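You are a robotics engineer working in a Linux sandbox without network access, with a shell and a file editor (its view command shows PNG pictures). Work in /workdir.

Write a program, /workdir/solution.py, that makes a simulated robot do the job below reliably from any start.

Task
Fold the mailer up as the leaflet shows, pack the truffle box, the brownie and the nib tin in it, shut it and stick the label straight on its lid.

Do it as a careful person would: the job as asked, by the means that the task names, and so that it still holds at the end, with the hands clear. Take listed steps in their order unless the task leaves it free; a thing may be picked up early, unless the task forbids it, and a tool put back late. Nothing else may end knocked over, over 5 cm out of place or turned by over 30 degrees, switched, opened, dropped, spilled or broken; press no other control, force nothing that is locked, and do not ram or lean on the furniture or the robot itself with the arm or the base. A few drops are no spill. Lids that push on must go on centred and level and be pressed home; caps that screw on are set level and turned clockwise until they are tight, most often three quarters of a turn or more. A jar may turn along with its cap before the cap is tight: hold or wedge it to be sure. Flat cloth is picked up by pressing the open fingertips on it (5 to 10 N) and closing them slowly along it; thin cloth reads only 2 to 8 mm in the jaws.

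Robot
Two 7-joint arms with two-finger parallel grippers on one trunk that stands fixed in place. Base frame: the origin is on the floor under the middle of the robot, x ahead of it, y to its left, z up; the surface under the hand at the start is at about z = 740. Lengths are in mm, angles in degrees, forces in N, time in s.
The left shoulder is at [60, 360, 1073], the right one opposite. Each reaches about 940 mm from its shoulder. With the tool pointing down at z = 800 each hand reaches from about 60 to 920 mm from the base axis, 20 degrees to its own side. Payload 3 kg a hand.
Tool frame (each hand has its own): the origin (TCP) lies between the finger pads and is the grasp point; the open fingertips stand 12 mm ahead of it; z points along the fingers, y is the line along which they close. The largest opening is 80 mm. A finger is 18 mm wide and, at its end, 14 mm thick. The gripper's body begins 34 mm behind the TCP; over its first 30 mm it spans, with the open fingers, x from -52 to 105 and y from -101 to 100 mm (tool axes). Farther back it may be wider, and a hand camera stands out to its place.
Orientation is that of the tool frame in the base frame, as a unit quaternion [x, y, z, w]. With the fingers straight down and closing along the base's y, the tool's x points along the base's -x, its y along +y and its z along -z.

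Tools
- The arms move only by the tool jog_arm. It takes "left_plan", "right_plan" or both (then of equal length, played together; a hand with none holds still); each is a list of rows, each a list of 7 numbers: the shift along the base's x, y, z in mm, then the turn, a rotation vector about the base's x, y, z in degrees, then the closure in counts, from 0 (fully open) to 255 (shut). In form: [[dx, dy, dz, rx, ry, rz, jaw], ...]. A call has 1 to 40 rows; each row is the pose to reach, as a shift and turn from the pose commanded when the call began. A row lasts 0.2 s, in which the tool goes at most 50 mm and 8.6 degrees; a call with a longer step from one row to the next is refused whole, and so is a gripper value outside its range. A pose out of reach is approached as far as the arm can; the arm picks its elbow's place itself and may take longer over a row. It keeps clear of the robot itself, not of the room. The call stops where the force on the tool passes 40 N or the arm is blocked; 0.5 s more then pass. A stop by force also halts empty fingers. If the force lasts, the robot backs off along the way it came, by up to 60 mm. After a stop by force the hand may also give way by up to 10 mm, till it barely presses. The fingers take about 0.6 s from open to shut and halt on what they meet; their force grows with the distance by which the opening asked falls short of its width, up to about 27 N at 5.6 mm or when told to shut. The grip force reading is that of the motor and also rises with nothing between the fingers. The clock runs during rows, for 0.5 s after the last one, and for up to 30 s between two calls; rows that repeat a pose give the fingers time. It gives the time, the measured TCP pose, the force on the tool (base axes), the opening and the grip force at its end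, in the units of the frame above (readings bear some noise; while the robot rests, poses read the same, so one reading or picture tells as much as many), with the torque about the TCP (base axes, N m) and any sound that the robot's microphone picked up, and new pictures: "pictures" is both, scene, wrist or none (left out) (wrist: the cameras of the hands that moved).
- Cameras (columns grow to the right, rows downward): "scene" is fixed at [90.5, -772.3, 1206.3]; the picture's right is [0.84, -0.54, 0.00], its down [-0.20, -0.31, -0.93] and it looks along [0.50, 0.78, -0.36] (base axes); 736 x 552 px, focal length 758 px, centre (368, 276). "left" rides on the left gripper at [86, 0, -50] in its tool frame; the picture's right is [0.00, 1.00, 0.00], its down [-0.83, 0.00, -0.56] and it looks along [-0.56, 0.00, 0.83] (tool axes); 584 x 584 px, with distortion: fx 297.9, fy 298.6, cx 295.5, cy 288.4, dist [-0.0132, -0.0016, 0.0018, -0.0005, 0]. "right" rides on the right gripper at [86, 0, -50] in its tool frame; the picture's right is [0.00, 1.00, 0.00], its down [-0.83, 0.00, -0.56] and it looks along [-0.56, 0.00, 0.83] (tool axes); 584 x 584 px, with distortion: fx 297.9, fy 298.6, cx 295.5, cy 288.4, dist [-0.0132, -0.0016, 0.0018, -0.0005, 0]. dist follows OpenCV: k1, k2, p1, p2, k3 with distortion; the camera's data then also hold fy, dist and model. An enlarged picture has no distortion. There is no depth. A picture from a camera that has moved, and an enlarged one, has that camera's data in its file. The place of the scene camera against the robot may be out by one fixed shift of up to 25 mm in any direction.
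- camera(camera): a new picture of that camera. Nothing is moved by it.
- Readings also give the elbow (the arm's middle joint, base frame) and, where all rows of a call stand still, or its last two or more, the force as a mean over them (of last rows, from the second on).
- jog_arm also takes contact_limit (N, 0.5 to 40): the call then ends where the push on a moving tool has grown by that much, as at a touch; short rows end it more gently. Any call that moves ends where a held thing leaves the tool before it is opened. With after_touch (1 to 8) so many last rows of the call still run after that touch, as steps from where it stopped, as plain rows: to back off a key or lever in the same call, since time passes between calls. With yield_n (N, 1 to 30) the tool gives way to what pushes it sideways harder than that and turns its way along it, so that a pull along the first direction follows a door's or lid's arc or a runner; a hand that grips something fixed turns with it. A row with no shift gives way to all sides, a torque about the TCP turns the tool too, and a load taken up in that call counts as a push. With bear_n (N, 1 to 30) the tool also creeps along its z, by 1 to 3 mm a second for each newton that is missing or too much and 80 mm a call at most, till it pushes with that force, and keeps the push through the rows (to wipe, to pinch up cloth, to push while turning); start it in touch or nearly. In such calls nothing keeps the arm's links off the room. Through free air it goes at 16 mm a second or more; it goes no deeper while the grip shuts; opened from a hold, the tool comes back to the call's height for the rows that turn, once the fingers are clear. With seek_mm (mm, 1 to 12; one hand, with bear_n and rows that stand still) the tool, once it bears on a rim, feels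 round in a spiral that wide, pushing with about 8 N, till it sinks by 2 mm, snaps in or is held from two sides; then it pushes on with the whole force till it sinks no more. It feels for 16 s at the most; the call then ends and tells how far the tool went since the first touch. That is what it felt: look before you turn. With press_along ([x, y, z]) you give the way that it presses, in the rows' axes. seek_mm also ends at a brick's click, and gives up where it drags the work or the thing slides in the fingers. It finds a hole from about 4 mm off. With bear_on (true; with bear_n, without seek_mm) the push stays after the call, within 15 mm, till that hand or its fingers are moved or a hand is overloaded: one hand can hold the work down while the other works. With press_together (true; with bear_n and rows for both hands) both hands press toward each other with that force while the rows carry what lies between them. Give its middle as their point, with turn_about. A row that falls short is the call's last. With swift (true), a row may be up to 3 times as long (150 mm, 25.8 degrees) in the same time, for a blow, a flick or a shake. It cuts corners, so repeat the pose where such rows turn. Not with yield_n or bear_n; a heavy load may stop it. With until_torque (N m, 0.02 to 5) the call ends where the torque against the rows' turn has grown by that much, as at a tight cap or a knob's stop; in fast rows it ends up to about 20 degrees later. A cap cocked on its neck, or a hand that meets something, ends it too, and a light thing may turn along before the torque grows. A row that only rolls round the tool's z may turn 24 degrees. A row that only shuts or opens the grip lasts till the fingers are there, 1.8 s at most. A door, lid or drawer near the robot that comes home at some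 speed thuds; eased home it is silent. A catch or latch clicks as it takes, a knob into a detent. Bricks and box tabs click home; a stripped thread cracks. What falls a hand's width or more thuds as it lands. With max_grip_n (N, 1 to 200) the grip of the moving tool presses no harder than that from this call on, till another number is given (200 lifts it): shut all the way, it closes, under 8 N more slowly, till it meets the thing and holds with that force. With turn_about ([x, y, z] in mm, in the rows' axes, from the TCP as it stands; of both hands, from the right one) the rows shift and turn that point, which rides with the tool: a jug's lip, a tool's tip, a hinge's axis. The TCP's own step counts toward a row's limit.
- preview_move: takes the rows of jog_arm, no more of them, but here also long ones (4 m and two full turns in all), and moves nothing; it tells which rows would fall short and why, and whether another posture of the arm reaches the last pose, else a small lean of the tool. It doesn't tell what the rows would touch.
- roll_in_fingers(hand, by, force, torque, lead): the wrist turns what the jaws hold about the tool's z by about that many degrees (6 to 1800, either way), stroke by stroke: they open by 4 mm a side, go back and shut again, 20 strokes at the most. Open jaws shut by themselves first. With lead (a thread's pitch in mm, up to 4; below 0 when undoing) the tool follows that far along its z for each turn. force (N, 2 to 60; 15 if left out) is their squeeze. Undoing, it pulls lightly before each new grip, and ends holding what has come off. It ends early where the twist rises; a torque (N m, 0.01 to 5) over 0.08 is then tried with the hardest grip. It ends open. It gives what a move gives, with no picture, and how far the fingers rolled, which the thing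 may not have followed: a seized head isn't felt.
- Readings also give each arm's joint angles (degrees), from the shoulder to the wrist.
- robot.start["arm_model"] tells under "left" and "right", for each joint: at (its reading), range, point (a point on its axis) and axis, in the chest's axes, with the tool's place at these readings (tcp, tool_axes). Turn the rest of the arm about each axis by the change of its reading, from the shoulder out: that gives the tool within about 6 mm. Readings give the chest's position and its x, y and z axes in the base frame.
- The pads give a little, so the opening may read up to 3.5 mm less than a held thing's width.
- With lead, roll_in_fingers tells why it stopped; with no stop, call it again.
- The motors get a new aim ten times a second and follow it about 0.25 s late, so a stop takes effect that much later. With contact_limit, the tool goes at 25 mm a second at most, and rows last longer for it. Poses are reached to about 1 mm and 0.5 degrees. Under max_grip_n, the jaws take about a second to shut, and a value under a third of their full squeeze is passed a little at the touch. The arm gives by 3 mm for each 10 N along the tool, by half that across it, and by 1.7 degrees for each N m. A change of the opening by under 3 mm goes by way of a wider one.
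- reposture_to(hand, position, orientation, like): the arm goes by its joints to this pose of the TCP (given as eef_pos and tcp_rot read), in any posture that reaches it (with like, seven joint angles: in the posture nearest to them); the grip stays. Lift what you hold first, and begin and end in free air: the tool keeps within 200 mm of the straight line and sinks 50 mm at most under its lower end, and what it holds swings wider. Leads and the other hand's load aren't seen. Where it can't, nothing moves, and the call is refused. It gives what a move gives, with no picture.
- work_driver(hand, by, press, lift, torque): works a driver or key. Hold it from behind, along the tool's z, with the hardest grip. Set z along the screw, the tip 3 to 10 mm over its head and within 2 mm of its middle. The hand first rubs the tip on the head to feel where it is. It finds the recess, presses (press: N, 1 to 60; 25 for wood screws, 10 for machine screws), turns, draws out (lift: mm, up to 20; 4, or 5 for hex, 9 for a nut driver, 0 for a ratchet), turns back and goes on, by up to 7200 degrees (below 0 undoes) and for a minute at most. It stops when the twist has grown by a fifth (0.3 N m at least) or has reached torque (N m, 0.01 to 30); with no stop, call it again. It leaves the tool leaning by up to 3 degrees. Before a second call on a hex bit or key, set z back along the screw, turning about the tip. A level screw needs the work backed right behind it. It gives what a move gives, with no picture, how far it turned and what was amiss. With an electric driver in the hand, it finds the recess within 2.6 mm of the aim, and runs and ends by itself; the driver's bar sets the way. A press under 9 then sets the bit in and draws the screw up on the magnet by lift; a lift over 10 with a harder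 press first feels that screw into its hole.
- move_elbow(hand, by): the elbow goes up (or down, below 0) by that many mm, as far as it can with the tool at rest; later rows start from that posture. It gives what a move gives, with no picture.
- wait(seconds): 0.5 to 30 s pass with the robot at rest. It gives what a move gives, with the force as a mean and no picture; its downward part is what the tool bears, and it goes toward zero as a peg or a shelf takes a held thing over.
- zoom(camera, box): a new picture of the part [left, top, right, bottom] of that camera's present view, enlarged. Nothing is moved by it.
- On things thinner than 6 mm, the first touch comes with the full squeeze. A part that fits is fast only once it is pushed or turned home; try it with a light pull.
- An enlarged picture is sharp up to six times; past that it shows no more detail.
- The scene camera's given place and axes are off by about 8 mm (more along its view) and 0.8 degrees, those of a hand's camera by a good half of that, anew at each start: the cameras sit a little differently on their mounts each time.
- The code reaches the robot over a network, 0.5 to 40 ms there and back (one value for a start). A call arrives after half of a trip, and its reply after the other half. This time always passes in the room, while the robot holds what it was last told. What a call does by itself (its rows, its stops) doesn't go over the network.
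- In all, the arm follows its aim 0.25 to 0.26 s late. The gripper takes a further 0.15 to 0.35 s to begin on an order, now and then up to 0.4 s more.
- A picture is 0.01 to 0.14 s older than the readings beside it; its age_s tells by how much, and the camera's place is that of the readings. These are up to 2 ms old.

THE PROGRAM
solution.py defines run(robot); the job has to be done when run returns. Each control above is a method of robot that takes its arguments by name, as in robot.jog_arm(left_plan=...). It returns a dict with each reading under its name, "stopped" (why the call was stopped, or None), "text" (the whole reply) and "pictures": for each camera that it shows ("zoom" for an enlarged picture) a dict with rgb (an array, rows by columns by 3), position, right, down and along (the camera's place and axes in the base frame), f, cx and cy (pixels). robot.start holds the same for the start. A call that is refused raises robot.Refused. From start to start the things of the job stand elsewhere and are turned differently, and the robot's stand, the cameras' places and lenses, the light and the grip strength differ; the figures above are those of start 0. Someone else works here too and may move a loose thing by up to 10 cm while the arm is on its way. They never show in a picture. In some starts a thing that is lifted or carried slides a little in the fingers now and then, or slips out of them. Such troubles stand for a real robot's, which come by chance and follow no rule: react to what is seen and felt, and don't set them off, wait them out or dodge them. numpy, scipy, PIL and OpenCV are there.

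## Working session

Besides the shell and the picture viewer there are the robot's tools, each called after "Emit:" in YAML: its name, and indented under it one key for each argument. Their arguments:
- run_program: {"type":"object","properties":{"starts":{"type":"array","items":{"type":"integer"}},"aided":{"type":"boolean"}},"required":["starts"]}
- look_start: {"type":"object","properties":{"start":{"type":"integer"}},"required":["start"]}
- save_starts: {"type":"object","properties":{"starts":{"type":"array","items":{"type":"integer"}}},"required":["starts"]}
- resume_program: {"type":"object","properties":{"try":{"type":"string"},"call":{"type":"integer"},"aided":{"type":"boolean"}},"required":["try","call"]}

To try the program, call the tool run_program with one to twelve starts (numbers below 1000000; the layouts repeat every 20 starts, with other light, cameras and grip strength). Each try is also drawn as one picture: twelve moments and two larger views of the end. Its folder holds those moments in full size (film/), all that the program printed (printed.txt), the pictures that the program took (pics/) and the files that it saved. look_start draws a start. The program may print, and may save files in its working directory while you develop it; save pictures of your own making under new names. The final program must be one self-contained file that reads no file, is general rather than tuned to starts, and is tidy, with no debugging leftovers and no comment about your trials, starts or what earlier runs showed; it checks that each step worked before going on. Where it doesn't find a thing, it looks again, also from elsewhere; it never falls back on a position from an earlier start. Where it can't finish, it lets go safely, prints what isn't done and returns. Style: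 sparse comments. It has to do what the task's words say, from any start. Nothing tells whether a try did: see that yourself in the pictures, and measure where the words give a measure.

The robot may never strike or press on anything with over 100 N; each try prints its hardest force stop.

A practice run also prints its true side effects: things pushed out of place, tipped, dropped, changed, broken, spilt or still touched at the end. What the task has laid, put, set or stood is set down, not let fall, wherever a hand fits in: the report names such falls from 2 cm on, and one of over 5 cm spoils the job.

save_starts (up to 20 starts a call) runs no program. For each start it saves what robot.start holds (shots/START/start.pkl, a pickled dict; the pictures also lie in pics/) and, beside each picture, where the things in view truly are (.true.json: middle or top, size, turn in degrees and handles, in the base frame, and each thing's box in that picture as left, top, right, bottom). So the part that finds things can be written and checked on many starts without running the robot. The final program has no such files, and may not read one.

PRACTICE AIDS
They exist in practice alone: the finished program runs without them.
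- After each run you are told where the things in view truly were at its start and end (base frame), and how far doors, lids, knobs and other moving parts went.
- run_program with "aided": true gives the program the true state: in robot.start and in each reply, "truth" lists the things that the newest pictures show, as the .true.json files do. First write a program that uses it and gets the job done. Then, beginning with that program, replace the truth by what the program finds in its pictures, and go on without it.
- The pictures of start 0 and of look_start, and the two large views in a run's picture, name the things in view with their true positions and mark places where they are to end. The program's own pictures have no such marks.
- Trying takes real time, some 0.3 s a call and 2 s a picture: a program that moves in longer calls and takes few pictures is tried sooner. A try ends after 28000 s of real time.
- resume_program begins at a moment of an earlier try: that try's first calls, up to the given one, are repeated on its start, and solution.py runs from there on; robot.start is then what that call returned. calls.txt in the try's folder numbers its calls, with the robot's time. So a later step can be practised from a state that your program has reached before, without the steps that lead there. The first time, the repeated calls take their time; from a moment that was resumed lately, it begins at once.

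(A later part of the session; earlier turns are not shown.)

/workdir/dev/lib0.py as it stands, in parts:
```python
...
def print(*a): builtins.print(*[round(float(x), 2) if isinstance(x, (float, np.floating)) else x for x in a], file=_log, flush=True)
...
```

```bash
cd /workdir; sed -n 30,40p runs/036_start19/calls.txt | cut -c1-200; cat dev/plan.py; python3 dev/plan.py; python3 - <<'E'
import json
for t in json.load(open('/workdir/shots/19/pics/000_scene.true.json')) if isinstance(json.load(open('/workdir/shots/19/pics/000_scene.true.json')),list) else json.load(open('/workdir/shots/19/pics/000_scene.true.json'))['things']: print(str(t)[:260])
E
```

```text
30 33.7 s jog_arm
31 34.8 s jog_arm
32 36.0 s jog_arm
33 36.0 s camera
34 37.7 s jog_arm
35 39.1 s jog_arm
36 40.3 s jog_arm
37 41.6 s jog_arm
38 50.8 s jog_arm
39 53.1 s jog_arm
40 54.0 s move_elbow
import json,glob,numpy as np,cv2
ims=[]
def R(a): a=np.radians(a); return np.array([[np.cos(a),-np.sin(a)],[np.sin(a),np.cos(a)]])
half=[(-116.5,0),(-116.5,122),(-99,146),(-59,146),(-59,98),(-57,98),(-53,166),(-50,229),(50,229),(53,166),(57,98),(59,98),(59,146),(99,146),(114.5,122),(117,87),(137,119),(165,138),(201,138),(220,87),(227,81),(281,81),(281,0)]
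out=np.array(half+[(u,-v) for u,v in half[::-1]])
for k in range(20):
    T={}
    for f in glob.glob(f'/workdir/shots/{k}/pics/*.true.json'):
        for t in json.load(open(f))['things']: T[t['name']]=t
    im=np.full((300,380,3),255,np.uint8)
    px=lambda P:np.int32(np.c_[190-P[:,1]/3,300-(P[:,0]-150)/3])
    for x in range(200,1100,100): cv2.line(im,*map(tuple,px(np.array([[x,-600],[x,600]]))),(225,225,225) if x!=500 else (160,160,160))
    for y in range(-500,600,100): cv2.line(im,*map(tuple,px(np.array([[0,y],[1100,y]]))),(225,225,225) if y else (160,160,160))
    def box(c,s,a,col): cv2.polylines(im,[px(np.array([[-1,-1],[1,-1],[1,1],[-1,1]])*np.array(s[:2])/2@R(a).T+c[:2])],True,col,2)
    for n,col in (('truffle box',(200,0,200)),('brownie',(0,200,220)),('nib tin',(0,150,0)),('label',(200,100,0)),('mailer leaflet',(0,0,200))):
        if n in T: box(np.array(T[n]['centre']),T[n]['size'],T[n]['yaw'],col)
    if 'brownie' in T: box(np.array(T['brownie']['centre']),[140,260],T['nib tin']['yaw'] if 'nib tin' in T else T['brownie']['yaw']+90,(0,120,200))
    if 'label' in T: box(np.array(T['label']['centre'][:2])+R(T['label']['yaw'])@[0,43],[120,118],T['label']['yaw'],(0,0,0))
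    m=T['mailer']; cv2.polylines(im,[px(out@R(m['yaw']+90).T+m['centre'][:2])],True,(40,80,140),1)
    cv2.putText(im,str(k),(5,20),0,.7,(0,0,0),2); cv2.rectangle(im,(0,0),(379,299),(0,0,0)); ims.append(im)
cv2.imwrite('/tmp/plan.png',np.vstack([np.hstack(ims[i*5:i*5+5]) for i in range(4)]))
{'name': 'mailer', 'centre': [503.0, 12.0, 741.0], 'size': [196.0, 113.0, 3.0], 'yaw': -96.0, 'tilt': 0, 'foot_top_z': [740.0, 743.0], 'box': [134, 385, 299, 456]}
{'name': 'truffle box', 'centre': [825.0, 437.0, 770.0], 'size': [40.0, 76.0, 36.0], 'yaw': -135.0, 'tilt': 0, 'foot_top_z': [752.0, 788.0], 'box': [221, 288, 267, 312]}
{'name': 'mailer inside', 'top': [507.0, 11.0, 743.0], 'size': [152.0, 86.0], 'yaw': -96.0}
{'name': 'brownie', 'centre': [765.0, 377.0, 761.0], 'size': [34.0, 78.0, 18.0], 'yaw': -132.0, 'tilt': 0, 'foot_top_z': [752.0, 770.0], 'box': [209, 308, 258, 322]}
{'name': 'nib tin', 'centre': [706.0, 319.0, 763.0], 'size': [45.0, 45.0, 22.0], 'yaw': -45.0, 'tilt': 0, 'foot_top_z': [752.0, 774.0], 'box': [208, 315, 237, 335]}
{'name': 'label', 'centre': [711.0, -360.0, 815.0], 'size': [56.0, 80.0, 0.0], 'yaw': -76.0, 'tilt': 0, 'foot_top_z': [814.0, 816.0], 'box': [561, 375, 646, 409]}
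{'name': 'mailer right outer wall', 'centre': [489.0, -116.0, 741.0], 'moves': 'turns', 'axis': [-0.99, 0.11, 0.0], 'pivot': [492.0, -86.0, 741.0], 'now': -0.0, 'shut_open': [90.0, 0.0], 'box': [201, 430, 331, 478]}
{'name': 'mailer right wall top', 'centre': [485.0, -150.0, 741.0], 'moves': 'turns', 'axis': [-0.99, 0.11, 0.0], 'pivot': [485.0, -146.0, 741.0], 'now': 0.0, 'shut_open': [90.0, 0.0], 'box': [231, 448, 330, 479]}
{'name': 'mailer right front ear', 'centre': [405.0, -98.0, 741.0], 'handles': [[406.0, -118.0, 741.0]], 'moves': 'turns', 'axis': [-0.99, 0.11, 0.0], 'pivot': [405.0, -73.0, 741.0], 'now': -0.0, 'shut_open': [90.0, 0.0], 'box': [142, 454, 217, 485]}
{'name': 'mailer right back ear', 'centre': [575.0, -117.0, 741.0], 'handles': [[569.0, -136.0, 741.0]], 'moves': 'turns', 'axis': [-0.99, 0.11, 0.0], 'pivot': [580.0, -92.0, 741.0], 'now': 0.0, 'shut_open': [90.0, 0.0], 'box': [300, 418, 357, 444]}
{'name': 'mailer right inner wall', 'centre': [481.0, -183.0, 741.0], 'handles': [[479.0, -205.0, 741.0]], 'moves': 'turns', 'axis': [-0.99, 0.11, 0.0], 'pivot': [485.0, -153.0, 741.0], 'now': 0.0, 'shut_open': [90.0, 0.0], 'box': [234, 450, 363, 502]}
{'name': 'mailer front wall', 'centre': [417.0, 21.0, 741.0], 'moves': 'turns', 'axis': [0.11, 0.99, 0.0], 'pivot': [447.0, 18.0, 741.0], 'now': 0.0, 'shut_open': [90.0, 0.0], 'box': [82, 402, 199, 470]}
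{'name': 'mailer back wall', 'centre': [590.0, 2.0, 741.0], 'moves': 'turns', 'axis': [-0.11, -0.99, 0.0], 'pivot': [559.0, 6.0, 741.0], 'now': -0.0, 'shut_open': [90.0, 0.0], 'box': [222, 377, 344, 430]}
{'name': 'mailer left inner wall', 'centre': [524.0, 207.0, 741.0], 'handles': [[527.0, 229.0, 741.0]], 'moves': 'turns', 'axis': [0.99, -0.11, 0.0], 'pivot': [521.0, 177.0, 741.0], 'now': 0.0, 'shut_open': [90.0, 0.0], 'box': [106, 363, 197, 387]}
{'name': 'mailer left wall top', 'centre': [521.0, 174.0, 741.0], 'moves': 'turns', 'axis': [0.99, -0.11, 0.0], 'pivot': [520.0, 170.0, 741.0], 'now': 0.0, 'shut_open': [90.0, 0.0], 'box': [117, 373, 198, 388]}
{'name': 'mailer right lid wing', 'centre': [663.0, -116.0, 741.0], 'handles': [[672.0, -139.0, 741.0]], 'moves': 'turns', 'axis': [-0.99, 0.11, 0.0], 'pivot': [663.0, -93.0, 741.0], 'now': 0.0, 'shut_open': [90.0, 0.0], 'box': [342, 398, 426, 422]}
```

View /tmp/plan.png

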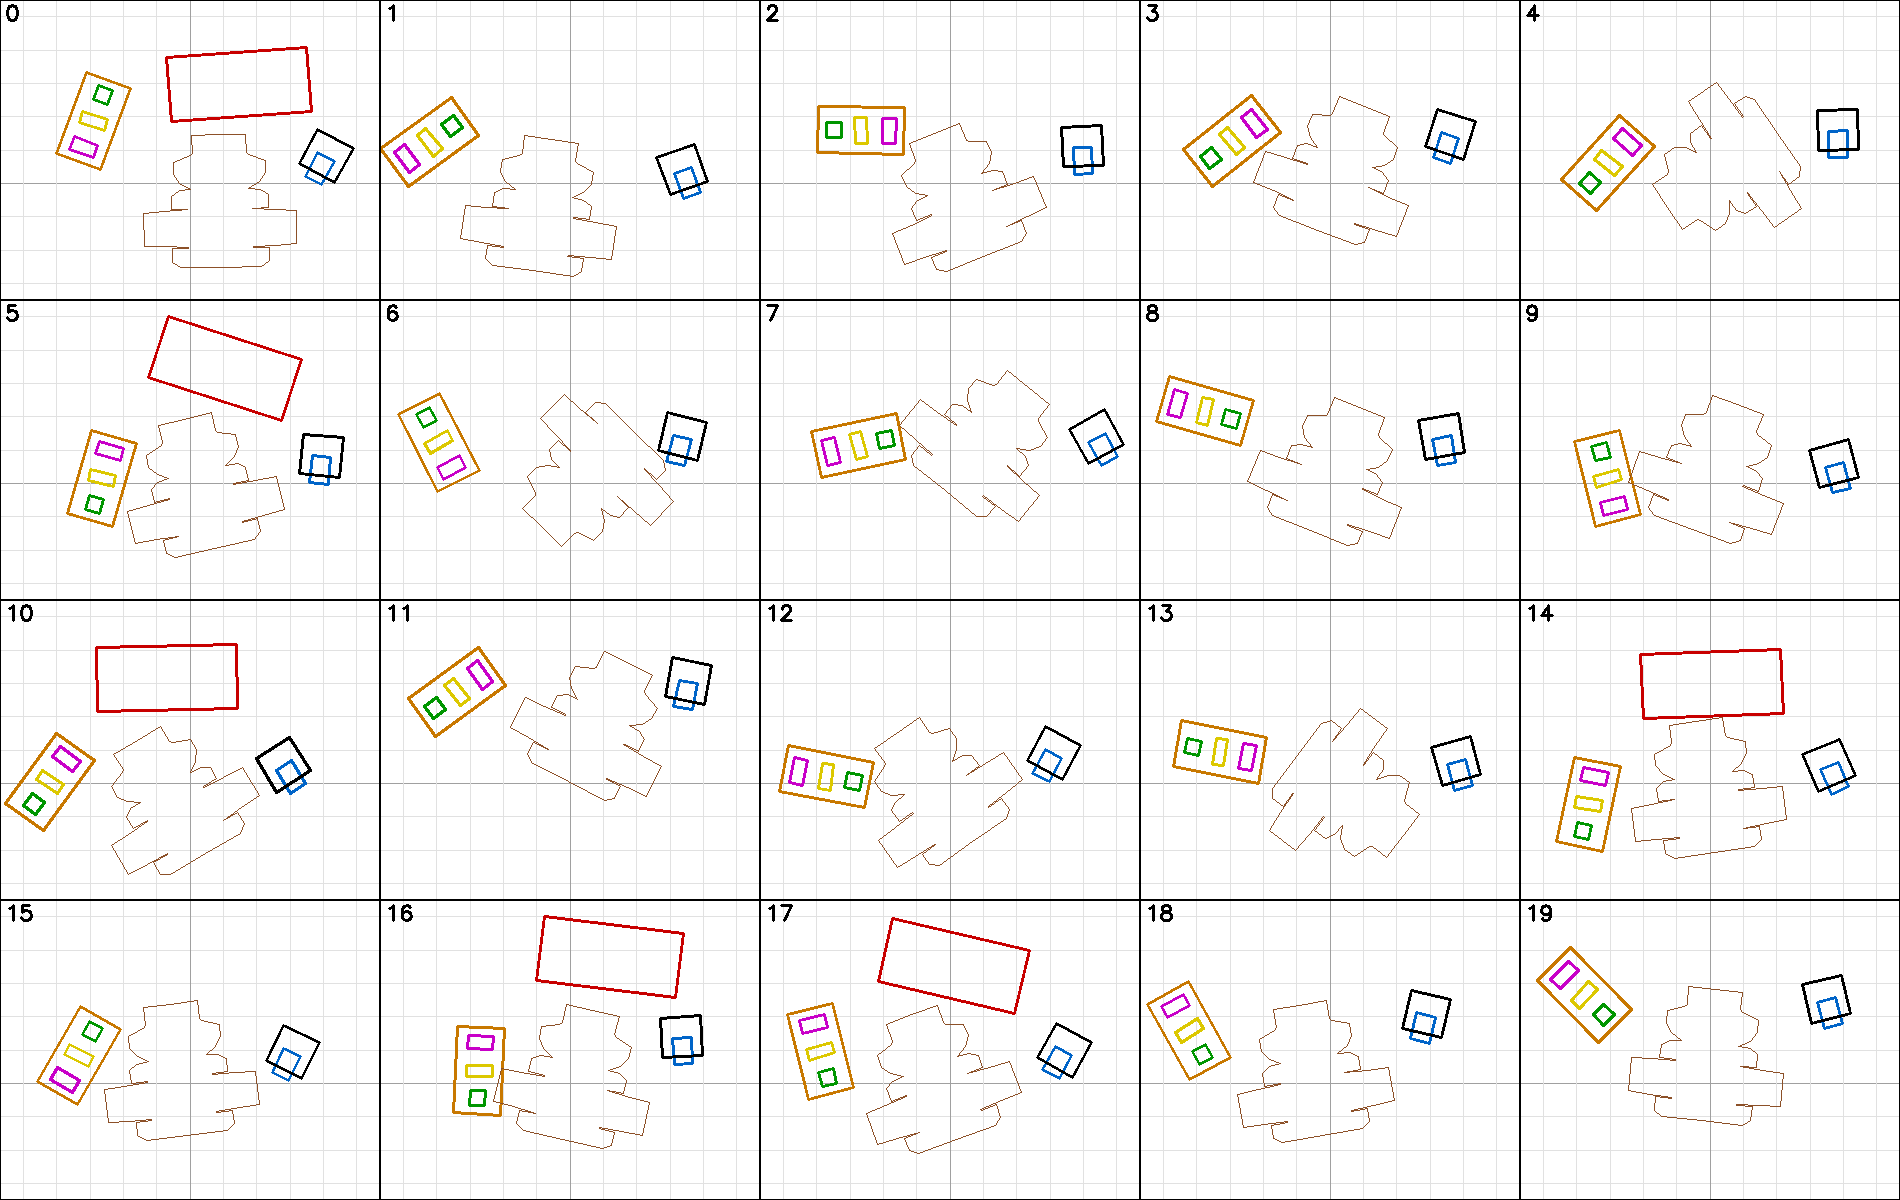

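```bash
cd /workdir; python3 - <<'E'
import pickle,glob,numpy as np
for k in range(20):
    s=pickle.load(open(f'shots/{k}/start.pkl','rb')); print(k, s['left_joint angles'], s['left_elbow'], s['right_joint angles'], round(s['pictures']['scene']['f'],1))
for f in sorted(glob.glob('runs/036_start*/v*.pkl')):
    d=pickle.load(open(f,'rb')); r=d['r']; print(f[9:], r['left_joint angles'], r['left_elbow'], '|', r['right_joint angles'], r['right_elbow'])
print(s['arm_model']['left'])
E
```

```text
0 [2.8, -13.3, 4.0, 142.8, 1.2, 50.5, 5.9] [66.0, 352.0, 1398.2] [7.2, 11.3, 4.9, 105.4, -1.1, 63.3, 12.4] 758.3
1 [-13.9, -18.8, 1.3, 152.1, 0.6, 46.6, -13.0] [36.5, 352.9, 1399.9] [36.9, 6.9, 4.5, 119.5, -0.7, 53.7, 41.8] 758.3
2 [9.0, -11.2, 6.1, 129.3, 1.3, 61.8, 14.4] [78.0, 346.6, 1401.0] [16.9, -9.2, 5.7, 129.9, 1.1, 59.3, 22.0] 758.3
3 [2.1, -4.3, 2.3, 124.4, 0.2, 59.9, 4.2] [117.8, 353.0, 1392.0] [12.6, -4.4, 5.0, 127.5, 0.5, 56.8, 17.3] 718.9
4 [3.3, -16.4, 4.6, 143.5, 1.6, 52.8, 6.7] [49.7, 352.3, 1398.4] [14.2, 9.4, 4.7, 113.7, -0.9, 56.9, 19.4] 758.3
5 [5.3, -22.2, 8.1, 141.4, 3.5, 60.7, 11.1] [11.6, 351.2, 1397.7] [18.4, 3.7, 5.0, 123.6, -0.4, 52.8, 23.6] 758.3
6 [5.5, -21.2, 7.8, 145.0, 3.4, 56.1, 10.9] [20.9, 352.7, 1397.8] [20.0, -3.4, 5.0, 129.4, 0.4, 54.0, 24.7] 695.7
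7 [8.6, -0.6, 4.5, 134.1, 0.1, 46.5, 13.1] [134.2, 343.4, 1388.5] [6.8, -10.2, 5.3, 133.5, 1.1, 56.6, 11.4] 758.3
8 [-2.4, -15.0, 1.0, 138.2, 0.3, 56.8, -1.6] [57.3, 356.7, 1399.8] [24.2, -5.3, 5.1, 126.6, 0.5, 58.7, 29.0] 723.5
9 [0.1, -9.4, 4.2, 139.3, 0.9, 50.1, 3.7] [91.8, 355.8, 1399.1] [31.7, -16.1, 8.7, 134.0, 2.7, 62.0, 38.7] 758.3
10 [-4.1, -16.7, -0.6, 143.2, -0.2, 53.5, -4.5] [50.2, 357.4, 1400.3] [28.2, 22.2, 4.7, 96.7, -2.0, 61.1, 33.5] 758.3
11 [4.8, -6.0, 4.0, 137.5, 0.6, 48.5, 8.4] [110.6, 351.9, 1397.8] [11.2, -5.0, 5.2, 127.3, 0.5, 57.6, 16.1] 693.2
12 [1.0, -5.9, -0.2, 129.8, 0.0, 56.1, 0.9] [110.5, 360.7, 1395.8] [14.6, 14.1, 4.3, 106.3, -1.2, 59.7, 19.4] 592.0
13 [3.3, -19.7, 3.8, 146.0, 1.6, 53.7, 6.0] [27.3, 356.1, 1398.4] [23.1, 0.3, 4.1, 126.0, 0.0, 53.8, 27.2] 758.3
14 [4.1, -21.5, 5.7, 142.8, 2.4, 58.6, 8.1] [20.3, 354.6, 1397.5] [18.3, 6.9, 4.6, 121.6, -0.7, 51.5, 23.3] 710.9
15 [-3.6, -18.2, 0.6, 140.5, 0.2, 57.7, -3.1] [40.1, 357.6, 1398.8] [18.0, 9.6, 5.5, 106.3, -1.0, 64.1, 23.9] 719.9
16 [3.5, -31.0, 2.9, 146.8, 1.7, 64.2, 5.3] [-33.2, 361.8, 1386.4] [15.4, 16.7, 4.7, 98.7, -1.5, 64.6, 20.5] 743.4
17 [4.3, -31.0, 3.9, 149.9, 2.3, 61.1, 6.5] [-34.6, 360.2, 1384.1] [20.5, 9.6, 5.7, 119.9, -1.2, 50.6, 26.8] 758.3
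18 [0.8, -31.0, -2.0, 148.3, -1.2, 62.7, -0.4] [-30.4, 363.2, 1385.9] [29.3, -4.1, 4.7, 130.6, 0.4, 53.5, 33.7] 700.4
19 [3.6, -1.2, 2.4, 126.7, 0.1, 54.5, 6.0] [136.1, 351.6, 1389.7] [30.2, -2.8, 4.3, 130.4, 0.3, 52.3, 34.3] 758.3
start13/v002_left_survey.pkl [1.5, 7.6, 1.4, 108.6, 1.6, 97.9, 2.8] [185.2, 355.8, 1375.4] | [23.3, 4.1, 5.2, 110.7, 15.2, 95.4, 25.9] [154.3, -312.6, 1382.2]
start13/v003_right_survey.pkl [1.5, 7.6, 1.4, 108.6, 1.6, 97.9, 2.8] [185.2, 355.8, 1375.4] | [23.3, 4.1, 5.2, 110.7, 15.2, 95.4, 25.9] [154.3, -312.6, 1382.2]
start13/v005_left_survey.pkl [14.9, 4.6, 13.8, 110.1, 14.7, 95.8, 26.5] [156.2, 315.0, 1379.4] | [9.1, 7.2, -6.7, 109.2, 2.3, 97.6, 1.8] [179.3, -349.6, 1374.6]
start13/v006_right_survey.pkl [14.9, 4.6, 13.8, 110.1, 14.7, 95.8, 26.5] [156.2, 315.0, 1379.4] | [9.1, 7.2, -6.7, 109.2, 2.3, 97.6, 1.8] [179.3, -349.6, 1374.6]
start13/v008_left_survey.pkl [12.1, -2.9, 11.0, 140.3, -8.6, 49.9, -41.0] [121.4, 329.3, 1392.5] | [18.8, -2.9, 4.1, 140.4, -9.4, 49.6, -40.5] [122.3, -331.5, 1391.0]
start13/v009_right_survey.pkl [12.1, -2.9, 11.0, 140.3, -8.6, 49.9, -41.0] [121.4, 329.3, 1392.5] | [18.8, -2.9, 4.1, 140.4, -9.4, 49.6, -40.5] [122.3, -331.5, 1391.0]
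start13/v020_left_flat.pkl [-43.1, 91.3, 88.8, 111.6, -77.1, 91.2, 53.1] [348.4, 513.9, 1065.1] | [32.3, 21.5, -4.1, 124.4, 22.7, 37.5, 31.0] [225.2, -262.8, 1334.6]
start13/v021_right_flat.pkl [-43.1, 91.3, 88.8, 111.6, -77.1, 91.2, 53.1] [348.4, 513.9, 1065.1] | [32.3, 21.5, -4.1, 124.4, 22.7, 37.5, 31.0] [225.2, -262.8, 1334.6]
start19/v002_left_survey.pkl [2.0, 7.2, 1.0, 109.0, 1.5, 97.5, 2.7] [183.0, 356.9, 1374.5] | [27.0, 4.1, 1.4, 110.7, 15.3, 95.4, 25.5] [153.5, -311.4, 1383.1]
start19/v003_right_survey.pkl [2.0, 7.2, 1.0, 109.0, 1.5, 97.5, 2.7] [183.0, 356.9, 1374.5] | [27.0, 4.1, 1.4, 110.7, 15.3, 95.4, 25.5] [153.5, -311.4, 1383.1]
start19/v005_left_survey.pkl [15.4, 4.2, 13.5, 110.6, 14.6, 95.5, 26.6] [152.3, 315.0, 1384.5] | [12.6, 7.6, -10.2, 108.6, 2.5, 98.1, 1.4] [180.0, -348.8, 1377.0]
start19/v006_right_survey.pkl [15.4, 4.2, 13.5, 110.6, 14.6, 95.5, 26.6] [152.3, 315.0, 1384.5] | [12.6, 7.6, -10.2, 108.6, 2.5, 98.1, 1.4] [180.0, -348.8, 1377.0]
start19/v008_left_survey.pkl [12.4, -3.1, 10.5, 140.6, -8.7, 49.5, -41.2] [117.9, 332.8, 1394.9] | [22.1, -3.0, 0.9, 140.5, -9.4, 49.7, -40.6] [120.6, -333.1, 1391.4]
start19/v009_right_survey.pkl [12.4, -3.1, 10.5, 140.6, -8.7, 49.5, -41.2] [117.9, 332.8, 1394.9] | [22.1, -3.0, 0.9, 140.5, -9.4, 49.7, -40.6] [120.6, -333.1, 1391.4]
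start19/v016_left_flat.pkl [23.3, 54.2, 11.9, 70.9, 13.7, 97.8, 28.7] [333.2, 222.6, 1192.9] | [41.6, 12.6, 8.2, 146.2, -5.3, 21.4, 56.4] [162.3, -252.2, 1362.8]
start19/v017_right_flat.pkl [23.3, 54.2, 11.9, 70.9, 13.7, 97.8, 28.7] [333.2, 222.6, 1192.9] | [41.6, 12.6, 8.2, 146.2, -5.3, 21.4, 56.4] [162.3, -252.2, 1362.8]
start19/v022_right_edge.pkl [24.2, 64.2, 11.1, 66.8, 12.7, 92.3, 26.6] [344.3, 213.7, 1140.4] | [41.4, 12.5, 8.3, 146.4, -5.0, 21.2, 56.0] [162.3, -252.2, 1362.8]
start19/v033_left_lifted.pkl [24.3, 64.5, 11.0, 65.9, 12.5, 92.3, 26.6] [344.6, 216.1, 1134.7] | [101.8, 35.2, -50.8, 147.0, -24.4, -5.6, 86.6] [78.1, -126.6, 1297.7]
start19/v041_left_lid.pkl [43.3, 17.7, -4.7, 134.0, -18.3, 19.3, 53.6] [192.2, 246.4, 1348.6] | [122.8, -45.5, -111.9, 123.5, -44.0, 32.5, -207.9] [259.2, -527.7, 1270.8]
start19/v042_right_lid.pkl [43.3, 17.7, -4.7, 134.0, -18.3, 19.3, 53.6] [192.2, 246.4, 1348.6] | [122.8, -45.5, -111.9, 123.5, -44.0, 32.5, -207.9] [259.2, -527.7, 1270.8]
start19/v075_left_lidup.pkl [5.4, 9.2, 16.4, 144.8, -5.2, 26.5, -67.0] [185.9, 325.4, 1373.3] | [155.1, -38.6, -137.4, 117.4, 5.2, 25.7, 97.6] [305.9, -412.6, 1281.7]
start19/v086_right_front2.pkl [9.2, 27.8, 8.6, 138.9, -15.4, 13.9, -61.6] [274.4, 314.0, 1316.5] | [126.0, 41.6, -60.7, 139.1, 59.6, 27.4, 21.4] [-25.1, -124.2, 1282.9]
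{'at': [3.56, -1.17, 2.42, 126.7, 0.06, 54.47, 5.98], 'range': [[-164.0, 164.0], [-99.0, 99.0], [-164.0, 164.0], [6.0, 174.0], [-164.0, 164.0], [-33.0, 179.0], [-209.0, 119.0]], 'point': [[60.0, 360.0, 0.0], [60.0, 360.0, 0.0], [53.6, 360.4, 315.9], [135.6, 351.8, 317.6], [494.1, 314.4, 161.6], [494.1, 314.4, 161.6], [581.6, 305.2, 54.6]], 'axis': [[0.0, 0.0, -1.0], [0.0621, 0.9981, 0.0], [0.0204, -0.0013, -0.9998], [0.1042, 0.9946, 0.0009], [-0.8094, 0.0843, 0.5812], [0.1037, 0.9946, 0.0], [0.0, 0.0, 1.0]], 'slides': [False, False, False, False, False, False, False], 'tcp': [581.6, 305.2, -45.4], 'tool_axes': [[-1.0, -0.0004, 0.0], [-0.0004, 1.0, 0.0], [0.0, 0.0, -1.0]]}
```

```bash
cd /workdir; grep -o -h -E "(fWal|front wall|frontwall|fw)[=: ]+1[1-9][0-9][.0-9]*" runs/*/log.txt | sort | uniq -c | head -20; for r in runs/029* runs/031* runs/033* runs/034*; do echo $r; grep -n -E "=1[3-9][0-9]" $r/log.txt | cut -c1-230 | head -8; done; ls runs/036_start19/pics | tail -12
```

```text
      1 fWal=137.9
      1 fWal=144.1
runs/029_start19
11:     fWall=142 lfEar=-13 rfEar=-13 (510, 10, 741, -96, 0)
40:     bWall=64 lbEar=142 lOuteWall=2 Lid=16 TuckFlap=10 (461, -8, 743, -91, 1)
41:[78] ear flat t=130.8 | l e=[-0.3 -4.   2. ] F=[ 1.4 -6.5  3.9] w=5.3
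42:     bWall=86 lbEar=172 Lid=-13 TuckFlap=16 (470, -4, 741, -90, 0)
44:[82] ear in t=139.9 | l e=[-0.   3.1  0.4] F=[-1.7  7.8  1.7] w=36.5
46:[83] ear flat t=141.1 | l e=[-0.4  1.3  0. ] F=[-4.3  5.1  1.3] w=0.0
50:[90] edge t=153.6 | l e=[0. 0. 0.] F=[-0.7  2.8 -0.5] w=47.7
53:[98] up t=164.0 | l e=[-0.1  0.3 -0.7] F=[0.4 0.2 0.3] w=47.9
runs/031_start15
runs/031_start19
runs/031_start3
runs/033_start19
9:     fWall=136 lfEar=-2 rfEar=-2 (510, 11, 741, -96, 0)
11:     fWall=134 (513, 11, 741, -96, 0)
14:     fWall=146 lfEar=-18 rfEar=-18 (516, 11, 741, -96, 0)
49:[66] ear in t=133.8 | l e=[ 1.2  1.9 -0.7] F=[ 1.1 -0.2  0.2] w=35.8
50:     fWall=90 lfEar=139 rfEar=-6 (470, -40, 742, -90, 0)
51:[67] ear flat t=134.9 | l e=[ 0.6  1.  -0.4] F=[ 0.8 -0.9  1.5] w=4.6
52:     fWall=90 lfEar=172 rfEar=-6 (471, -41, 742, -90, 0)
54:[71] ear in t=143.9 | l e=[ 1.1  0.5 -0.7] F=[ 0.4 -0.1  0. ] w=36.5
runs/034_start18
runs/034_start19
9:     fWall=137 lfEar=-3 rfEar=-3 (510, 11, 741, -95, 0)
11:     fWall=135 lfEar=-2 rfEar=-2 (512, 11, 741, -95, 0)
14:     fWall=138 lfEar=-6 rfEar=-6 (522, 11, 741, -95, 0)
50:[66] in t=131.8 | l e=[ 1.2  2.6 -0.4] F=[0.6 0.9 0.1] w=35.7
51:     fWall=90 lfEar=142 (481, -42, 742, -90, 0)
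52:[67] flat t=132.9 | l e=[ 0.4  1.8 -0.3] F=[-0.9  0.5  0.8] w=4.3
53:     fWall=90 lfEar=172 (481, -41, 741, -90, 0)
55:[71] in t=141.8 | l e=[ 0.6  0.7 -0.7] F=[ 0.6  0.5 -0.1] w=36.7
026_right.json
026_right.png
039_left.json
039_left.png
049_left.json
049_left.png
050_right.json
050_right.png
092_left.json
092_left.png
105_right.json
105_right.png
```

```bash
cd /workdir; sed -n 6,18p runs/033_start19/log.txt | cut -c1-200; echo; sed -n 6,60p runs/029_start19/log.txt | cut -c1-170; echo; sed -n 44,100p runs/034_start19/log.txt | cut -c1-200
```

```text
  !![17] short left [510.9  39.6 777.3] [-4.8  1.3 -9.6] [0.  0.4 0. ] [-0.9  0.8 -0.2] [19.1, 54.3, 12.9, 84.1, 7.9, 86.8, 21.5]
[21] hold t=29.6 | l e=[0. 0. 0.] F=[-3.9  2.3 19.5] w=79.8
[23] 140 t=33.8 | r e=[-0.7  0.   1.7] F=[-5.9 -0.1  1.2] w=38.9
     fWall=136 lfEar=-2 rfEar=-2 (510, 11, 741, -96, 0)
  !![24] stopped in row 2 (left hand): the force on the tool passed its limit at 40 N (the readings are 
     fWall=134 (513, 11, 741, -96, 0)
  !![25] short right [490.2  12.7 765.2] [-0.3  2.2 13.2] [ 0.3 -0.6 -0.2] [-5.  -4.3 25. ] [81.3, 40.4, -38.6, 129.9, -26.4, 0.9, 86.1]
[25] 169 t=36.3 | r e=[0. 0. 0.] F=[-5.  -4.3 25. ] w=39.2
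     fWall=146 lfEar=-18 rfEar=-18 (516, 11, 741, -96, 0)
  !![26] short right [420.2  18.8 791.9] [  0.8  -2.6 -11.2] [-0.3  0.6  0. ] [-0.3  0.8 -0.3] [93.1, 36.9, -43.1, 138.1, -25.6, 1.1, 90.4]
     fWall=79 lfEar=-6 rfEar=-6 (517, 11, 741, -96, 0)
=== front done 28
[29] pinched t=50.9 | l e=[0.8 0.6 0.2] F=[0.2 0.1 0.2] w=2.4

[17] hold t=25.0 | l e=[0. 0. 0.] F=[-3.8  3.4 21.1] w=79.8
[21] edge t=29.7 | r e=[0. 0. 0.] F=[-3.9  0.1  2.7] w=39.0
lift True [[-8.6, 0.7, 4.9], [-3.5, -3.1, 10.6], [-6.3, -1.3, 17.2], [-2.9, -2.1, 32.3]]
     bWall=4 fWall=32 (509, 10, 745, -96, 4)
[28] 146 t=40.8 | r e=[-1.7  0.9  3.3] F=[-6.3 -1.2  4.8] w=39.0
     fWall=142 lfEar=-13 rfEar=-13 (510, 10, 741, -96, 0)
     fWall=73 (510, 10, 741, -96, 0)
  !![31] short left [548.2   3.9 857.7] [ -3.5   1.4 -10.3] [0.1 0.3 0.1] [-0.2 -0.4  0.1] [20.7, 55.8, 14.0, 68.3, 8.4, 100.1, 25.4]
=== front done 32
[33] pinched t=56.6 | r e=[1.5 1.1 1.1] F=[0.7 1.  1.8] w=2.7
     fWall=73 (501, -1, 742, -90, 0)
[42] hold t=71.8 | l e=[0. 0. 0.] F=[-3.6  4.3 19.2] w=79.8
     fWall=73 (501, -1, 741, -90, 0)
[47] edge t=78.4 | r e=[0. 0. 0.] F=[ 3.8 -0.9 -0.2] w=0.0
lift True [(4, 5.8, 0.8), (9, 6.1, 0.1), (15, 5.9, 0.8), (22, 6.7, 1.1), (29, 4.3, 2.0), (35, 4.8, 1.4)]
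     bWall=26 fWall=73 Lid=13 rLidWing=10 (501, -1, 741, -91, 0)
     bWall=5 fWall=73 Lid=-2 (501, -1, 741, -91, 0)
[59] edge t=92.5 | r e=[0. 0. 0.] F=[-0.1 -0.5 -0.6] w=0.0
lift True [(12, 6.1, 1.0), (20, 5.1, 0.6), (29, 4.7, 0.8), (38, 5.0, 1.5), (48, 4.3, 2.6), (58, 4.1, 2.2)]
     bWall=47 fWall=73 Lid=13 rLidWing=9 (500, -2, 741, -91, 0)
[66] 114 t=102.1 | l e=[-0.5 -1.5  0. ] F=[-3.2 -0.5 20.4] w=79.8 | r e=[ 0.2  0.9 -2.1] F=[ 6.2 -0.3 -0.3] w=0.0
     bWall=107 fWall=73 Lid=6 rLidWing=14 TuckFlap=-10 (500, -3, 741, -91, 0)
     bWall=47 fWall=73 (500, -3, 741, -91, 0)
[69] over tuck t=108.5 | r e=[-1.7  3.5 -0.1] F=[-0.1 -0.3 -0.2] w=79.9
     bWall=35 fWall=73 Lid=3 (500, -3, 741, -91, 0)
     bWall=70 fWall=73 Lid=8 (500, -3, 741, -91, 0)
[71] tuck t=113.3 | r e=[-3.2  1.7 -4.8] F=[-2.1  2.  -0.8] w=2.5
     bWall=67 fWall=73 Lid=9 TuckFlap=12 (501, -2, 742, -91, 0)
[75] upright t=120.6 | r e=[0. 0. 0.] F=[1.  2.  8.9] w=2.5
     bWall=68 Lid=16 TuckFlap=6 (471, -2, 742, -91, 0)
=== walls done 75
  !![76] short left [576.9 135.3 775.2] [-2.8  9.6 -1.9] [ 0.5 -0.  -0.5] [-1.9 14.6 -5.1] [-2.4, 40.8, 10.2, 118.1, 80.7, 58.9, 24.8]
  !![77] short left [529.   84.1 775.2] [ 1.2 -8.9  1.5] [-0.6 -0.1  0.5] [-1.2  2.1  0. ] [1.1, 38.7, 15.7, 123.7, 91.2, 53.5, 19.9]
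[77] ear in t=129.0 | l e=[0. 0. 0.] F=[-1.2  2.1  0. ] w=36.2
     bWall=64 lbEar=142 lOuteWall=2 Lid=16 TuckFlap=10 (461, -8, 743, -91, 1)
[78] ear flat t=130.8 | l e=[-0.3 -4.   2. ] F=[ 1.4 -6.5  3.9] w=5.3
     bWall=86 lbEar=172 Lid=-13 TuckFlap=16 (470, -4, 741, -90, 0)
     bWall=70 lbEar=93 Lid=9 TuckFlap=11 (467, -3, 741, -91, 0)
[82] ear in t=139.9 | l e=[-0.   3.1  0.4] F=[-1.7  7.8  1.7] w=36.5
     fWall=85 lbEar=93 lfEar=97 Lid=11 TuckFlap=14 (458, -16, 741, -85, 0)
[83] ear flat t=141.1 | l e=[-0.4  1.3  0. ] F=[-4.3  5.1  1.3] w=0.0
     fWall=92 lbEar=92 lfEar=99 Lid=13 TuckFlap=13 (460, -18, 742, -84, 0)
     bWall=58 lbEar=92 lfEar=53 Lid=10 TuckFlap=21 (435, -2, 742, -91, 0)
=== ears done 85
[90] edge t=153.6 | l e=[0. 0. 0.] F=[-0.7  2.8 -0.5] w=47.7
lift True [(5, 2.8, 1.1), (11, 2.0, 0.8), (18, 1.4, 0.8), (26, 2.6, 1.4), (35, 2.6, 0.2), (45, 2.5, 0.8), (55, 2.4, 0.4)]
     bWall=55 lbEar=92 lfEar=60 lInneWall=14 lOuteWall=41 lWallTop=17 Lid=7 TuckFlap=26 (420, -5, 742, -91, 0)
[98] up t=164.0 | l e=[-0.1  0.3 -0.7] F=[0.4 0.2 0.3] w=47.9
     bWall=55 lbEar=92 lfEar=53 lOuteWall=14 lWallTop=13 Lid=7 TuckFlap=27 (419, -3, 742, -91, 0)
[100] over t=166.6 | l e=[ 0.6  0.8 -0.4] F=[-1.  -0.1 -0.3] w=47.9 | r e=[ -1.2  -0.4 -18.4] F=[0.2 0.6 1.8] w=2.5
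     bWall=55 fWall=64 lbEar=92 lfEar=53 lOuteWall=14 lWallTop=13 Lid=7 TuckFlap=27 (419, -3, 742, -91, 0)
[101] down t=168.5 | l e=[-0.2  0.7 -0.2] F=[0.5 0.  0.7] w=47.9 | r e=[ -1.2  -0.4 -18.4] F=[-0.1  0.2  2.8] w=2.5
     bWall=55 fWall=64 lbEar=92 lfEar=53 lOuteWall=14 lWallTop=13 Lid=7 TuckFlap=27 (419, -3, 741, -91, 0)
[102] shut 34 t=169.7 | l e=[ 0.3  0.4 -0.3] F=[ 0.9  0.1 -0.5] w=34.2
     bWall=55 fWall=64 lbEar=92 lfEar=53 lOuteWall=14 lWallTop=13 Lid=7 TuckFlap=27 (419, -3, 741, -91, 0)

      (488, -15, 742, -88, 0)
=== walls done 59
[61] pinched t=116.8 | r e=[ 0.  -0.3  1.2] F=[-1.4 -2.4  6.2] w=2.5
     fWall=90 (480, -41, 742, -90, 0)
[64] press t=120.8 | r e=[0. 0. 0.] F=[-0.9  0.  10.7] w=2.5
     fWall=90 (480, -41, 741, -90, 0)
[66] in t=131.8 | l e=[ 1.2  2.6 -0.4] F=[0.6 0.9 0.1] w=35.7
     fWall=90 lfEar=142 (481, -42, 742, -90, 0)
[67] flat t=132.9 | l e=[ 0.4  1.8 -0.3] F=[-0.9  0.5  0.8] w=4.3
     fWall=90 lfEar=172 (481, -41, 741, -90, 0)
     fWall=90 lfEar=91 (481, -41, 741, -90, 0)
[71] in t=141.8 | l e=[ 0.6  0.7 -0.7] F=[ 0.6  0.5 -0.1] w=36.7
     fWall=90 lfEar=91 (481, -41, 741, -90, 0)
[72] flat t=142.9 | l e=[ 1.   1.3 -0.5] F=[0.9 0.  1.1] w=0.0
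     fWall=90 lfEar=91 (481, -41, 741, -90, 0)
     fWall=90 lfEar=91 (481, -41, 741, -90, 0)
     fWall=76 lfEar=91 (479, -42, 783, -90, 10)
flap [ -2. 195.  42.]
     fWall=90 lfEar=91 lInneWall=7 lOuteWall=13 lWallTop=8 (482, -43, 742, -90, 0)
[80] press t=155.1 | r e=[0. 0. 0.] F=[-1.  -2.7 12.6] w=2.5
     fWall=90 lfEar=91 lInneWall=7 lOuteWall=13 lWallTop=8 (482, -43, 741, -90, 0)
[81] up t=157.0 | l e=[0.8 1.1 0.4] F=[1.1 0.6 0.1] w=36.1
     fWall=90 lfEar=91 lInneWall=6 lOuteWall=85 lWallTop=7 (482, -42, 742, -90, 0)
[82] over t=158.9 | l e=[1.9 0.8 0.3] F=[-1.  -0.3  2.5] w=36.1
     fWall=90 lfEar=91 lInneWall=12 lOuteWall=90 lWallTop=56 (482, -42, 741, -90, 0)
     fWall=90 lfEar=91 lOuteWall=45 lWallTop=25 (482, -42, 741, -90, 0)
[86] over t=169.8 | l e=[ 0.9  1.9 -0.1] F=[0.8 0.5 1.7] w=47.9
     fWall=90 lfEar=91 lInneWall=10 lOuteWall=90 lWallTop=78 (482, -42, 741, -90, 0)
[87] down t=171.7 | l e=[ 0.6  1.8 -0.7] F=[ 0.6 -1.8  2. ] w=48.1
     fWall=90 lfEar=91 lInneWall=42 lOuteWall=90 lWallTop=100 (482, -42, 741, -90, 0)
[91] shut t=176.9 | l e=[2.  1.9 3.9] F=[-0.9  1.6  8.4] w=8.9
     fWall=90 lfEar=90 lInneWall=110 lOuteWall=90 lWallTop=70 (481, -40, 741, -90, 0)
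     fWall=90 lfEar=90 lInneWall=109 lOuteWall=90 lWallTop=70 (481, -40, 741, -90, 0)
     fWall=90 lfEar=90 lInneWall=109 lOuteWall=90 lWallTop=70 (481, -40, 741, -90, 0)
home 5 [-3.9 96.5 78. ]
     fWall=90 lfEar=90 lInneWall=109 lOuteWall=90 lWallTop=70 (481, -40, 741, -90, 0)
home 12 [-3.9 96.2 77.8]
     fWall=90 lfEar=90 lInneWall=109 lOuteWall=90 lWallTop=69 (481, -41, 741, -90, 0)
home 22 [-3.9 95.9 77.8]
     fWall=90 lfEar=90 lInneWall=109 lOuteWall=90 lWallTop=69 (481, -41, 741, -90, 0)
  !![97] short left [462. 158. 890.] [ -0.1   1.3 -10.7] [0.2 0.1 0.1] [ 0.8 -0.1  0.3] [16.4, 4.0, 9.9, 147.2, -1.4, 29.0, 27.6]
     fWall=90 lfEar=90 lInneWall=109 lOuteWall=90 lWallTop=70 (481, -41, 741, -90, 0)
     fWall=90 lfEar=90 lInneWall=109 lOuteWall=90 lWallTop=70 (482, -41, 742, -90, 0)
=== left done 99
[101] pinched t=197.8 | l e=[0.9 0.2 1.3] F=[1.  0.3 0.1] w=2.8
     fWall=90 lfEar=90 lInneWall=109 lOuteWall=90 lWallTop=70 (480, 19, 741, -90, 0)
[104] press t=202.3 | l e=[0. 0. 0.] F=[-2.7 -0.5 12.7] w=2.8
     fWall=90 lfEar=90 lInneWall=109 lOuteWall=90 lWallTop=70 (480, 19, 742, -90, 0)
  !![105] stopped in row 35 (right hand): the force on the tool passed its limit at 40 N (the readings ar
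[106] in t=213.7 | r e=[ 0.7 -0.3  0.5] F=[ 0.2 -0.8  1. ] w=35.9
     fWall=90 lfEar=90 lInneWall=108 lOuteWall=90 lWallTop=70 rfEar=144 (480, 18, 742, -90, 0)
[107] flat t=214.8 | r e=[1.2 0.  0.6] F=[1.3 0.9 0.9] w=5.1
     fWall=90 lfEar=90 lInneWall=108 lOuteWall=90 lWallTop=70 rfEar=172 (481, 19, 742, -89, 0)
     fWall=90 lfEar=90 lInneWall=108 lOuteWall=90 lWallTop=70 rfEar=91 (480, 18, 742, -90, 0)
[111] in t=223.1 | r e=[1.  0.3 1.2] F=[-0.7 -0.1 -0.3] w=35.6
     fWall=90 lfEar=90 lInneWall=108 lOuteWall=90 lWallTop=70 rfEar=91 (480, 18, 742, -90, 0)
[112] flat t=224.2 | r e=[0.1 0.8 1.1] F=[-0.1 -0.1  0.3] w=0.0
```

```bash
cd /workdir; sed -n 112,150p runs/034_start19/log.txt | sed -e 's/lfEar=90 lInneWall=10[89] lOuteWall=90 lWallTop=70//' -e 's/fWall=90 //' | cut -c1-170; grep -n -A22 "^def side_wall" dev/steps_034.py | cut -c1-220; ls runs/034_start19/pics runs/034_start19/film
```

```text
     lfEar=89 lInneWall=84 lOuteWall=86 lWallTop=61 rfEar=91 rOuteWall=45 rWallTop=26 (481, 19, 742, -90, 0)
[126] over t=252.3 | r e=[-1.1  1.5  0.1] F=[ 0.7 -0.5  0.9] w=47.6
     lfEar=89 lInneWall=82 lOuteWall=87 lWallTop=62 rfEar=91 rInneWall=10 rOuteWall=90 rWallTop=78 (481, 19, 742, -90, 0)
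[127] down t=254.2 | r e=[0.1 1.4 0.6] F=[-1.  2.  2.] w=48.3
     lfEar=89 lInneWall=82 lOuteWall=87 lWallTop=62 rfEar=90 rInneWall=38 rOuteWall=90 rWallTop=100 (481, 19, 741, -90, 0)
  !![129] stopped in row 3 (right hand): the held thing left the tool; the commanded pose is now the meas
[131] shut t=260.0 | r e=[ 0.9 -0.9  2. ] F=[ 1.3 -2.3  5.9] w=8.8
     fWall=89 lfEar=89 lInneWall=82 lOuteWall=87 lWallTop=62 rfEar=90 rInneWall=106 rOuteWall=90 rWallTop=74 (482, 18, 741, -90, 0)
     fWall=89 lfEar=89 lInneWall=82 lOuteWall=87 lWallTop=62 rfEar=90 rInneWall=101 rOuteWall=90 rWallTop=78 (482, 18, 741, -90, 0)
     lfEar=89 lInneWall=82 lOuteWall=87 lWallTop=63 rfEar=90 rInneWall=100 rOuteWall=90 rWallTop=79 (481, 18, 742, -90, 0)
  ~~[134] heard: click, click
home 5 [ -6.4 -95.3  77.1]
     lfEar=89 lInneWall=82 lOuteWall=87 lWallTop=63 rfEar=90 rInneWall=98 rOuteWall=90 rWallTop=81 (481, 18, 741, -90, 0)
home 12 [ -6.2 -94.7  76.3]
     fWall=89 lfEar=89 lInneWall=81 lOuteWall=87 lWallTop=63 rfEar=90 rInneWall=95 rOuteWall=90 rWallTop=84 (481, 18, 741, -90, 0)
home 22 [ -6.2 -94.5  75.9]
     fWall=89 lfEar=89 lInneWall=81 lOuteWall=87 lWallTop=63 rfEar=90 rInneWall=91 rOuteWall=90 rWallTop=89 (481, 18, 741, -90, 0)
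  !![137] short right [ 461. -181.  890.] [ 1.5 -2.3 -8.6] [-0.2 -0.  -0.2] [-1.   0.4  0.2] [114.9, -37.2, -96.3, 144.7, -56.1, 46.4, 62.5]
     lfEar=89 lInneWall=81 lOuteWall=87 lWallTop=63 rfEar=90 rInneWall=91 rOuteWall=90 rWallTop=89 (481, 18, 742, -90, 0)
     fWall=89 lfEar=88 lInneWall=63 lOuteWall=52 lWallTop=54 rfEar=90 rInneWall=91 rOuteWall=90 rWallTop=89 (485, 28, 742, -95, 0)
=== right done 139
  !![141] stopped in row 19 (left hand): the force on the tool passed its limit at 40 N (the readings are
brownie [-0.19, -0.03, -0.07] 0.1
[145] set t=290.9 | l e=[ 0.7  0.8 -0.3] F=[0.5 0.5 0.7] w=0.1
brownie [248.5 372.1  21. ]
     fWall=89 lfEar=88 lInneWall=64 lOuteWall=51 lWallTop=55 rfEar=90 rInneWall=91 rOuteWall=90 rWallTop=89 (485, 28, 742, -95, 0)
truffle box [-0.08, 0.09, -0.63] 39.3
[152] set t=310.9 | l e=[1.2 0.6 0.1] F=[ 0.5  0.  -0.4] w=39.3
truffle box [ 1.6 50.3 21. ]
     fWall=89 lfEar=90 lInneWall=64 lOuteWall=43 lWallTop=54 rfEar=90 rInneWall=91 rOuteWall=90 rWallTop=89 (486, 41, 741, -98, 0)
nib tin [-0.05, -0.27, -0.45] 44.5
  !![159] stopped in row 22 (left hand): the held thing left the tool; the commanded pose is now the meas
[159] set t=329.7 | l e=[0. 0. 0.] F=[ 0.1 -0.2  2.3] w=18.5
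nib tin [ -0.4 -61.7  14. ]
     fWall=89 lfEar=90 lInneWall=64 lOuteWall=43 rfEar=90 rInneWall=91 rOuteWall=90 rWallTop=89 (485, 35, 741, -97, 0)
=== packed 161
[165] rim t=342.6 | l e=[0. 0. 0.] F=[-2.6  1.7 13.8] w=59.9
[167] in t=347.5 | r e=[-0.7  1.2  0.8] F=[ 0.4 -0.2 -0.2] w=36.4
     lfEar=94 lInneWall=66 lOuteWall=45 lWallTop=56 rfEar=90 rInneWall=91 rOuteWall=90 rWallTop=89 (485, 35, 741, -97, 0)
130:def side_wall(b, h, M):
131-    s = SIDE[h]; U, W, Z = M.R.T; R = M.R @ DOWN; w = 48; u = -6
132-    T = lambda v, z, j=jaw_of(w): (M(u, (v + 38) * s, z + TIP), R, j)
133-    b.go(h, T(215, 130), T(205, 80))
134-    b.go(h, T(170, 80), T(135, 88), T(100, 100), step=12)
135-    roll = lambda g: (98.5 - 48 * np.sin(np.radians(g)), 66 + 40 * np.cos(np.radians(g)))
136-    b.go(h, *[T(*roll(g)) for g in range(15, 91, 15)], step=12); b.show('over', [h]); b.angles()
137-    b.go(h, T(43, 50), T(43, 23), step=8); b.show('down', [h]); b.angles()
138-    for o in (34, 22, 12, 0):
139-        b.go(h, (M(u, (min(104, 98 + o / 2) - o / 2 if o > 12 else 94.7) * s, 23 + TIP), R, jaw_of(o)), hold=2)
140-    b.show('shut', [h]); b.angles()
141-    b.go(h, (None, None, jaw_of(24)), hold=3); b.angles()
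142-    b.go(h, (M(u, 95 * s, 85),), (M(u, 95 * s, 85), None, 255), (M(u, 95 * s, 82),), hold=1); b.angles()
143-    for f in (5, 12, 22): bear(b, h, f, -ZZ, 4); print('home', f, M.inv(b.pose(h)[0])); b.angles()
144-    b.go(h, (M(u, 95 * s, 120),), (M(-20, 200 * s, 150),), pictures='wrist'); b.angles()
145-def side(b, h, T):
146-    o = OTHER[h]; M = locate(b)
147-    b.go(h, (M(-30, 250 * SIDE[h], 150),))
148-    pinch(b, o, M, 62, 15); carry(b, o, M, T, 62, 15); press(b, o)
149-    ear(b, h, locate(b), -1); ear(b, h, locate(b), 1)
150-    flap_up(b, h, locate(b)); side_wall(b, h, locate(b))
151-    b.sync(o); b.go(o, (None, None, jaw_of(30)), hold=2); b.go(o, (b.cmd[o][0] + 70 * ZZ,)); b.angles()
152-def pack(b, name, width, v, grip):
runs/034_start19/film:
00_0s.png
01_22s.png
02_47s.png
03_67s.png
04_92s.png
05_128s.png
06_170s.png
07_214s.png
08_264s.png
09_338s.png
10_401s.png
11_422s.png

runs/034_start19/pics:
000_left.json
000_left.png
000_right.json
000_right.png
000_scene.json
000_scene.png
042_scene.json
042_scene.png
122_left.json
122_left.png
169_right.json
169_right.png
231_scene.json
231_scene.png
232_scene.json
232_scene.png
233_scene.json
233_scene.png
235_scene.json
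235_scene.png
242_scene.json
242_scene.png
```

Emit:
save_starts:
  starts: [39,59,79,99,119]

```text
shots/39: start.pkl, pics/000_scene.true.json, pics/000_right.true.json, pics/000_left.true.json
shots/59: start.pkl, pics/000_scene.true.json, pics/000_right.true.json, pics/000_left.true.json
shots/79: start.pkl, pics/000_scene.true.json, pics/000_right.true.json, pics/000_left.true.json
shots/99: start.pkl, pics/000_scene.true.json, pics/000_right.true.json, pics/000_left.true.json
shots/119: start.pkl, pics/000_scene.true.json, pics/000_right.true.json, pics/000_left.true.json
```

```bash
cd /workdir; cat > /tmp/rect.py <<'E'
import pickle,sys,numpy as np,cv2
def rect(f,ur,vr,z,s):
    d=pickle.load(open(f,'rb')); p=d['pic']; m=d['truth']['mailer']; a=np.radians(m['yaw']+90)
    u,v=np.meshgrid(np.arange(ur[1],ur[0],-1/s),np.arange(vr[1],vr[0],-1/s),indexing='ij')
    P=np.stack([m['centre'][0]+u*np.cos(a)-v*np.sin(a),m['centre'][1]+u*np.sin(a)+v*np.cos(a),0*u+740+z],-1)-np.array(p['position'])
    x,y,w=P@np.array(p['right']),P@np.array(p['down']),P@np.array(p['along']); x/=w;y/=w
    k1,k2,p1,p2,_=p.get('dist',[0]*5); r=x*x+y*y; g=1+k1*r+k2*r*r
    X=x*g+2*p1*x*y+p2*(r+2*x*x); Y=y*g+p1*(r+2*y*y)+2*p2*x*y
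    return cv2.remap(p['rgb'][...,::-1].copy(),np.float32(X*p['f']+p['cx']),np.float32(Y*p.get('fy',p['f'])+p['cy']),cv2.INTER_CUBIC)
if __name__=='__main__':
    ims=[rect(f,(-70,70),(-120,120),3,5) for f in sys.argv[1:]]
    cv2.imwrite('/tmp/r.png',np.vstack(ims))
E
python3 /tmp/rect.py runs/036_start19/v041_left_lid.pkl runs/036_start19/v016_left_flat.pkl; grep -l zoom runs/*/calls.txt; python3 - <<'E'
import pickle
for k in (19,39,59,79,99,119):
    s=pickle.load(open(f'/workdir/shots/{k}/start.pkl','rb')); print(k,s['pictures']['scene']['position'],s['left_eef_pos'])
E
```

```text
runs/002_start0/calls.txt
runs/003_start0/calls.txt
runs/007_start19/calls.txt
runs/008_start19/calls.txt
runs/034_start18/calls.txt
19 [  73.6 -732.  1057.2] [581.5, 305.5, 1027.6]
39 [  81.5 -728.4 1098.3] [518.2, 296.8, 1063.8]
59 [ 232.2 -810.2 1064.3] [566.2, 365.8, 980.7]
79 [ 275.  -758.6 1282.4] [510.6, 305.2, 1016.3]
99 [ 113.5 -691.7 1259.9] [547.0, 337.7, 1071.2]
119 [   48.7 -1072.4  1266.4] [412.0, 306.3, 1028.0]
```

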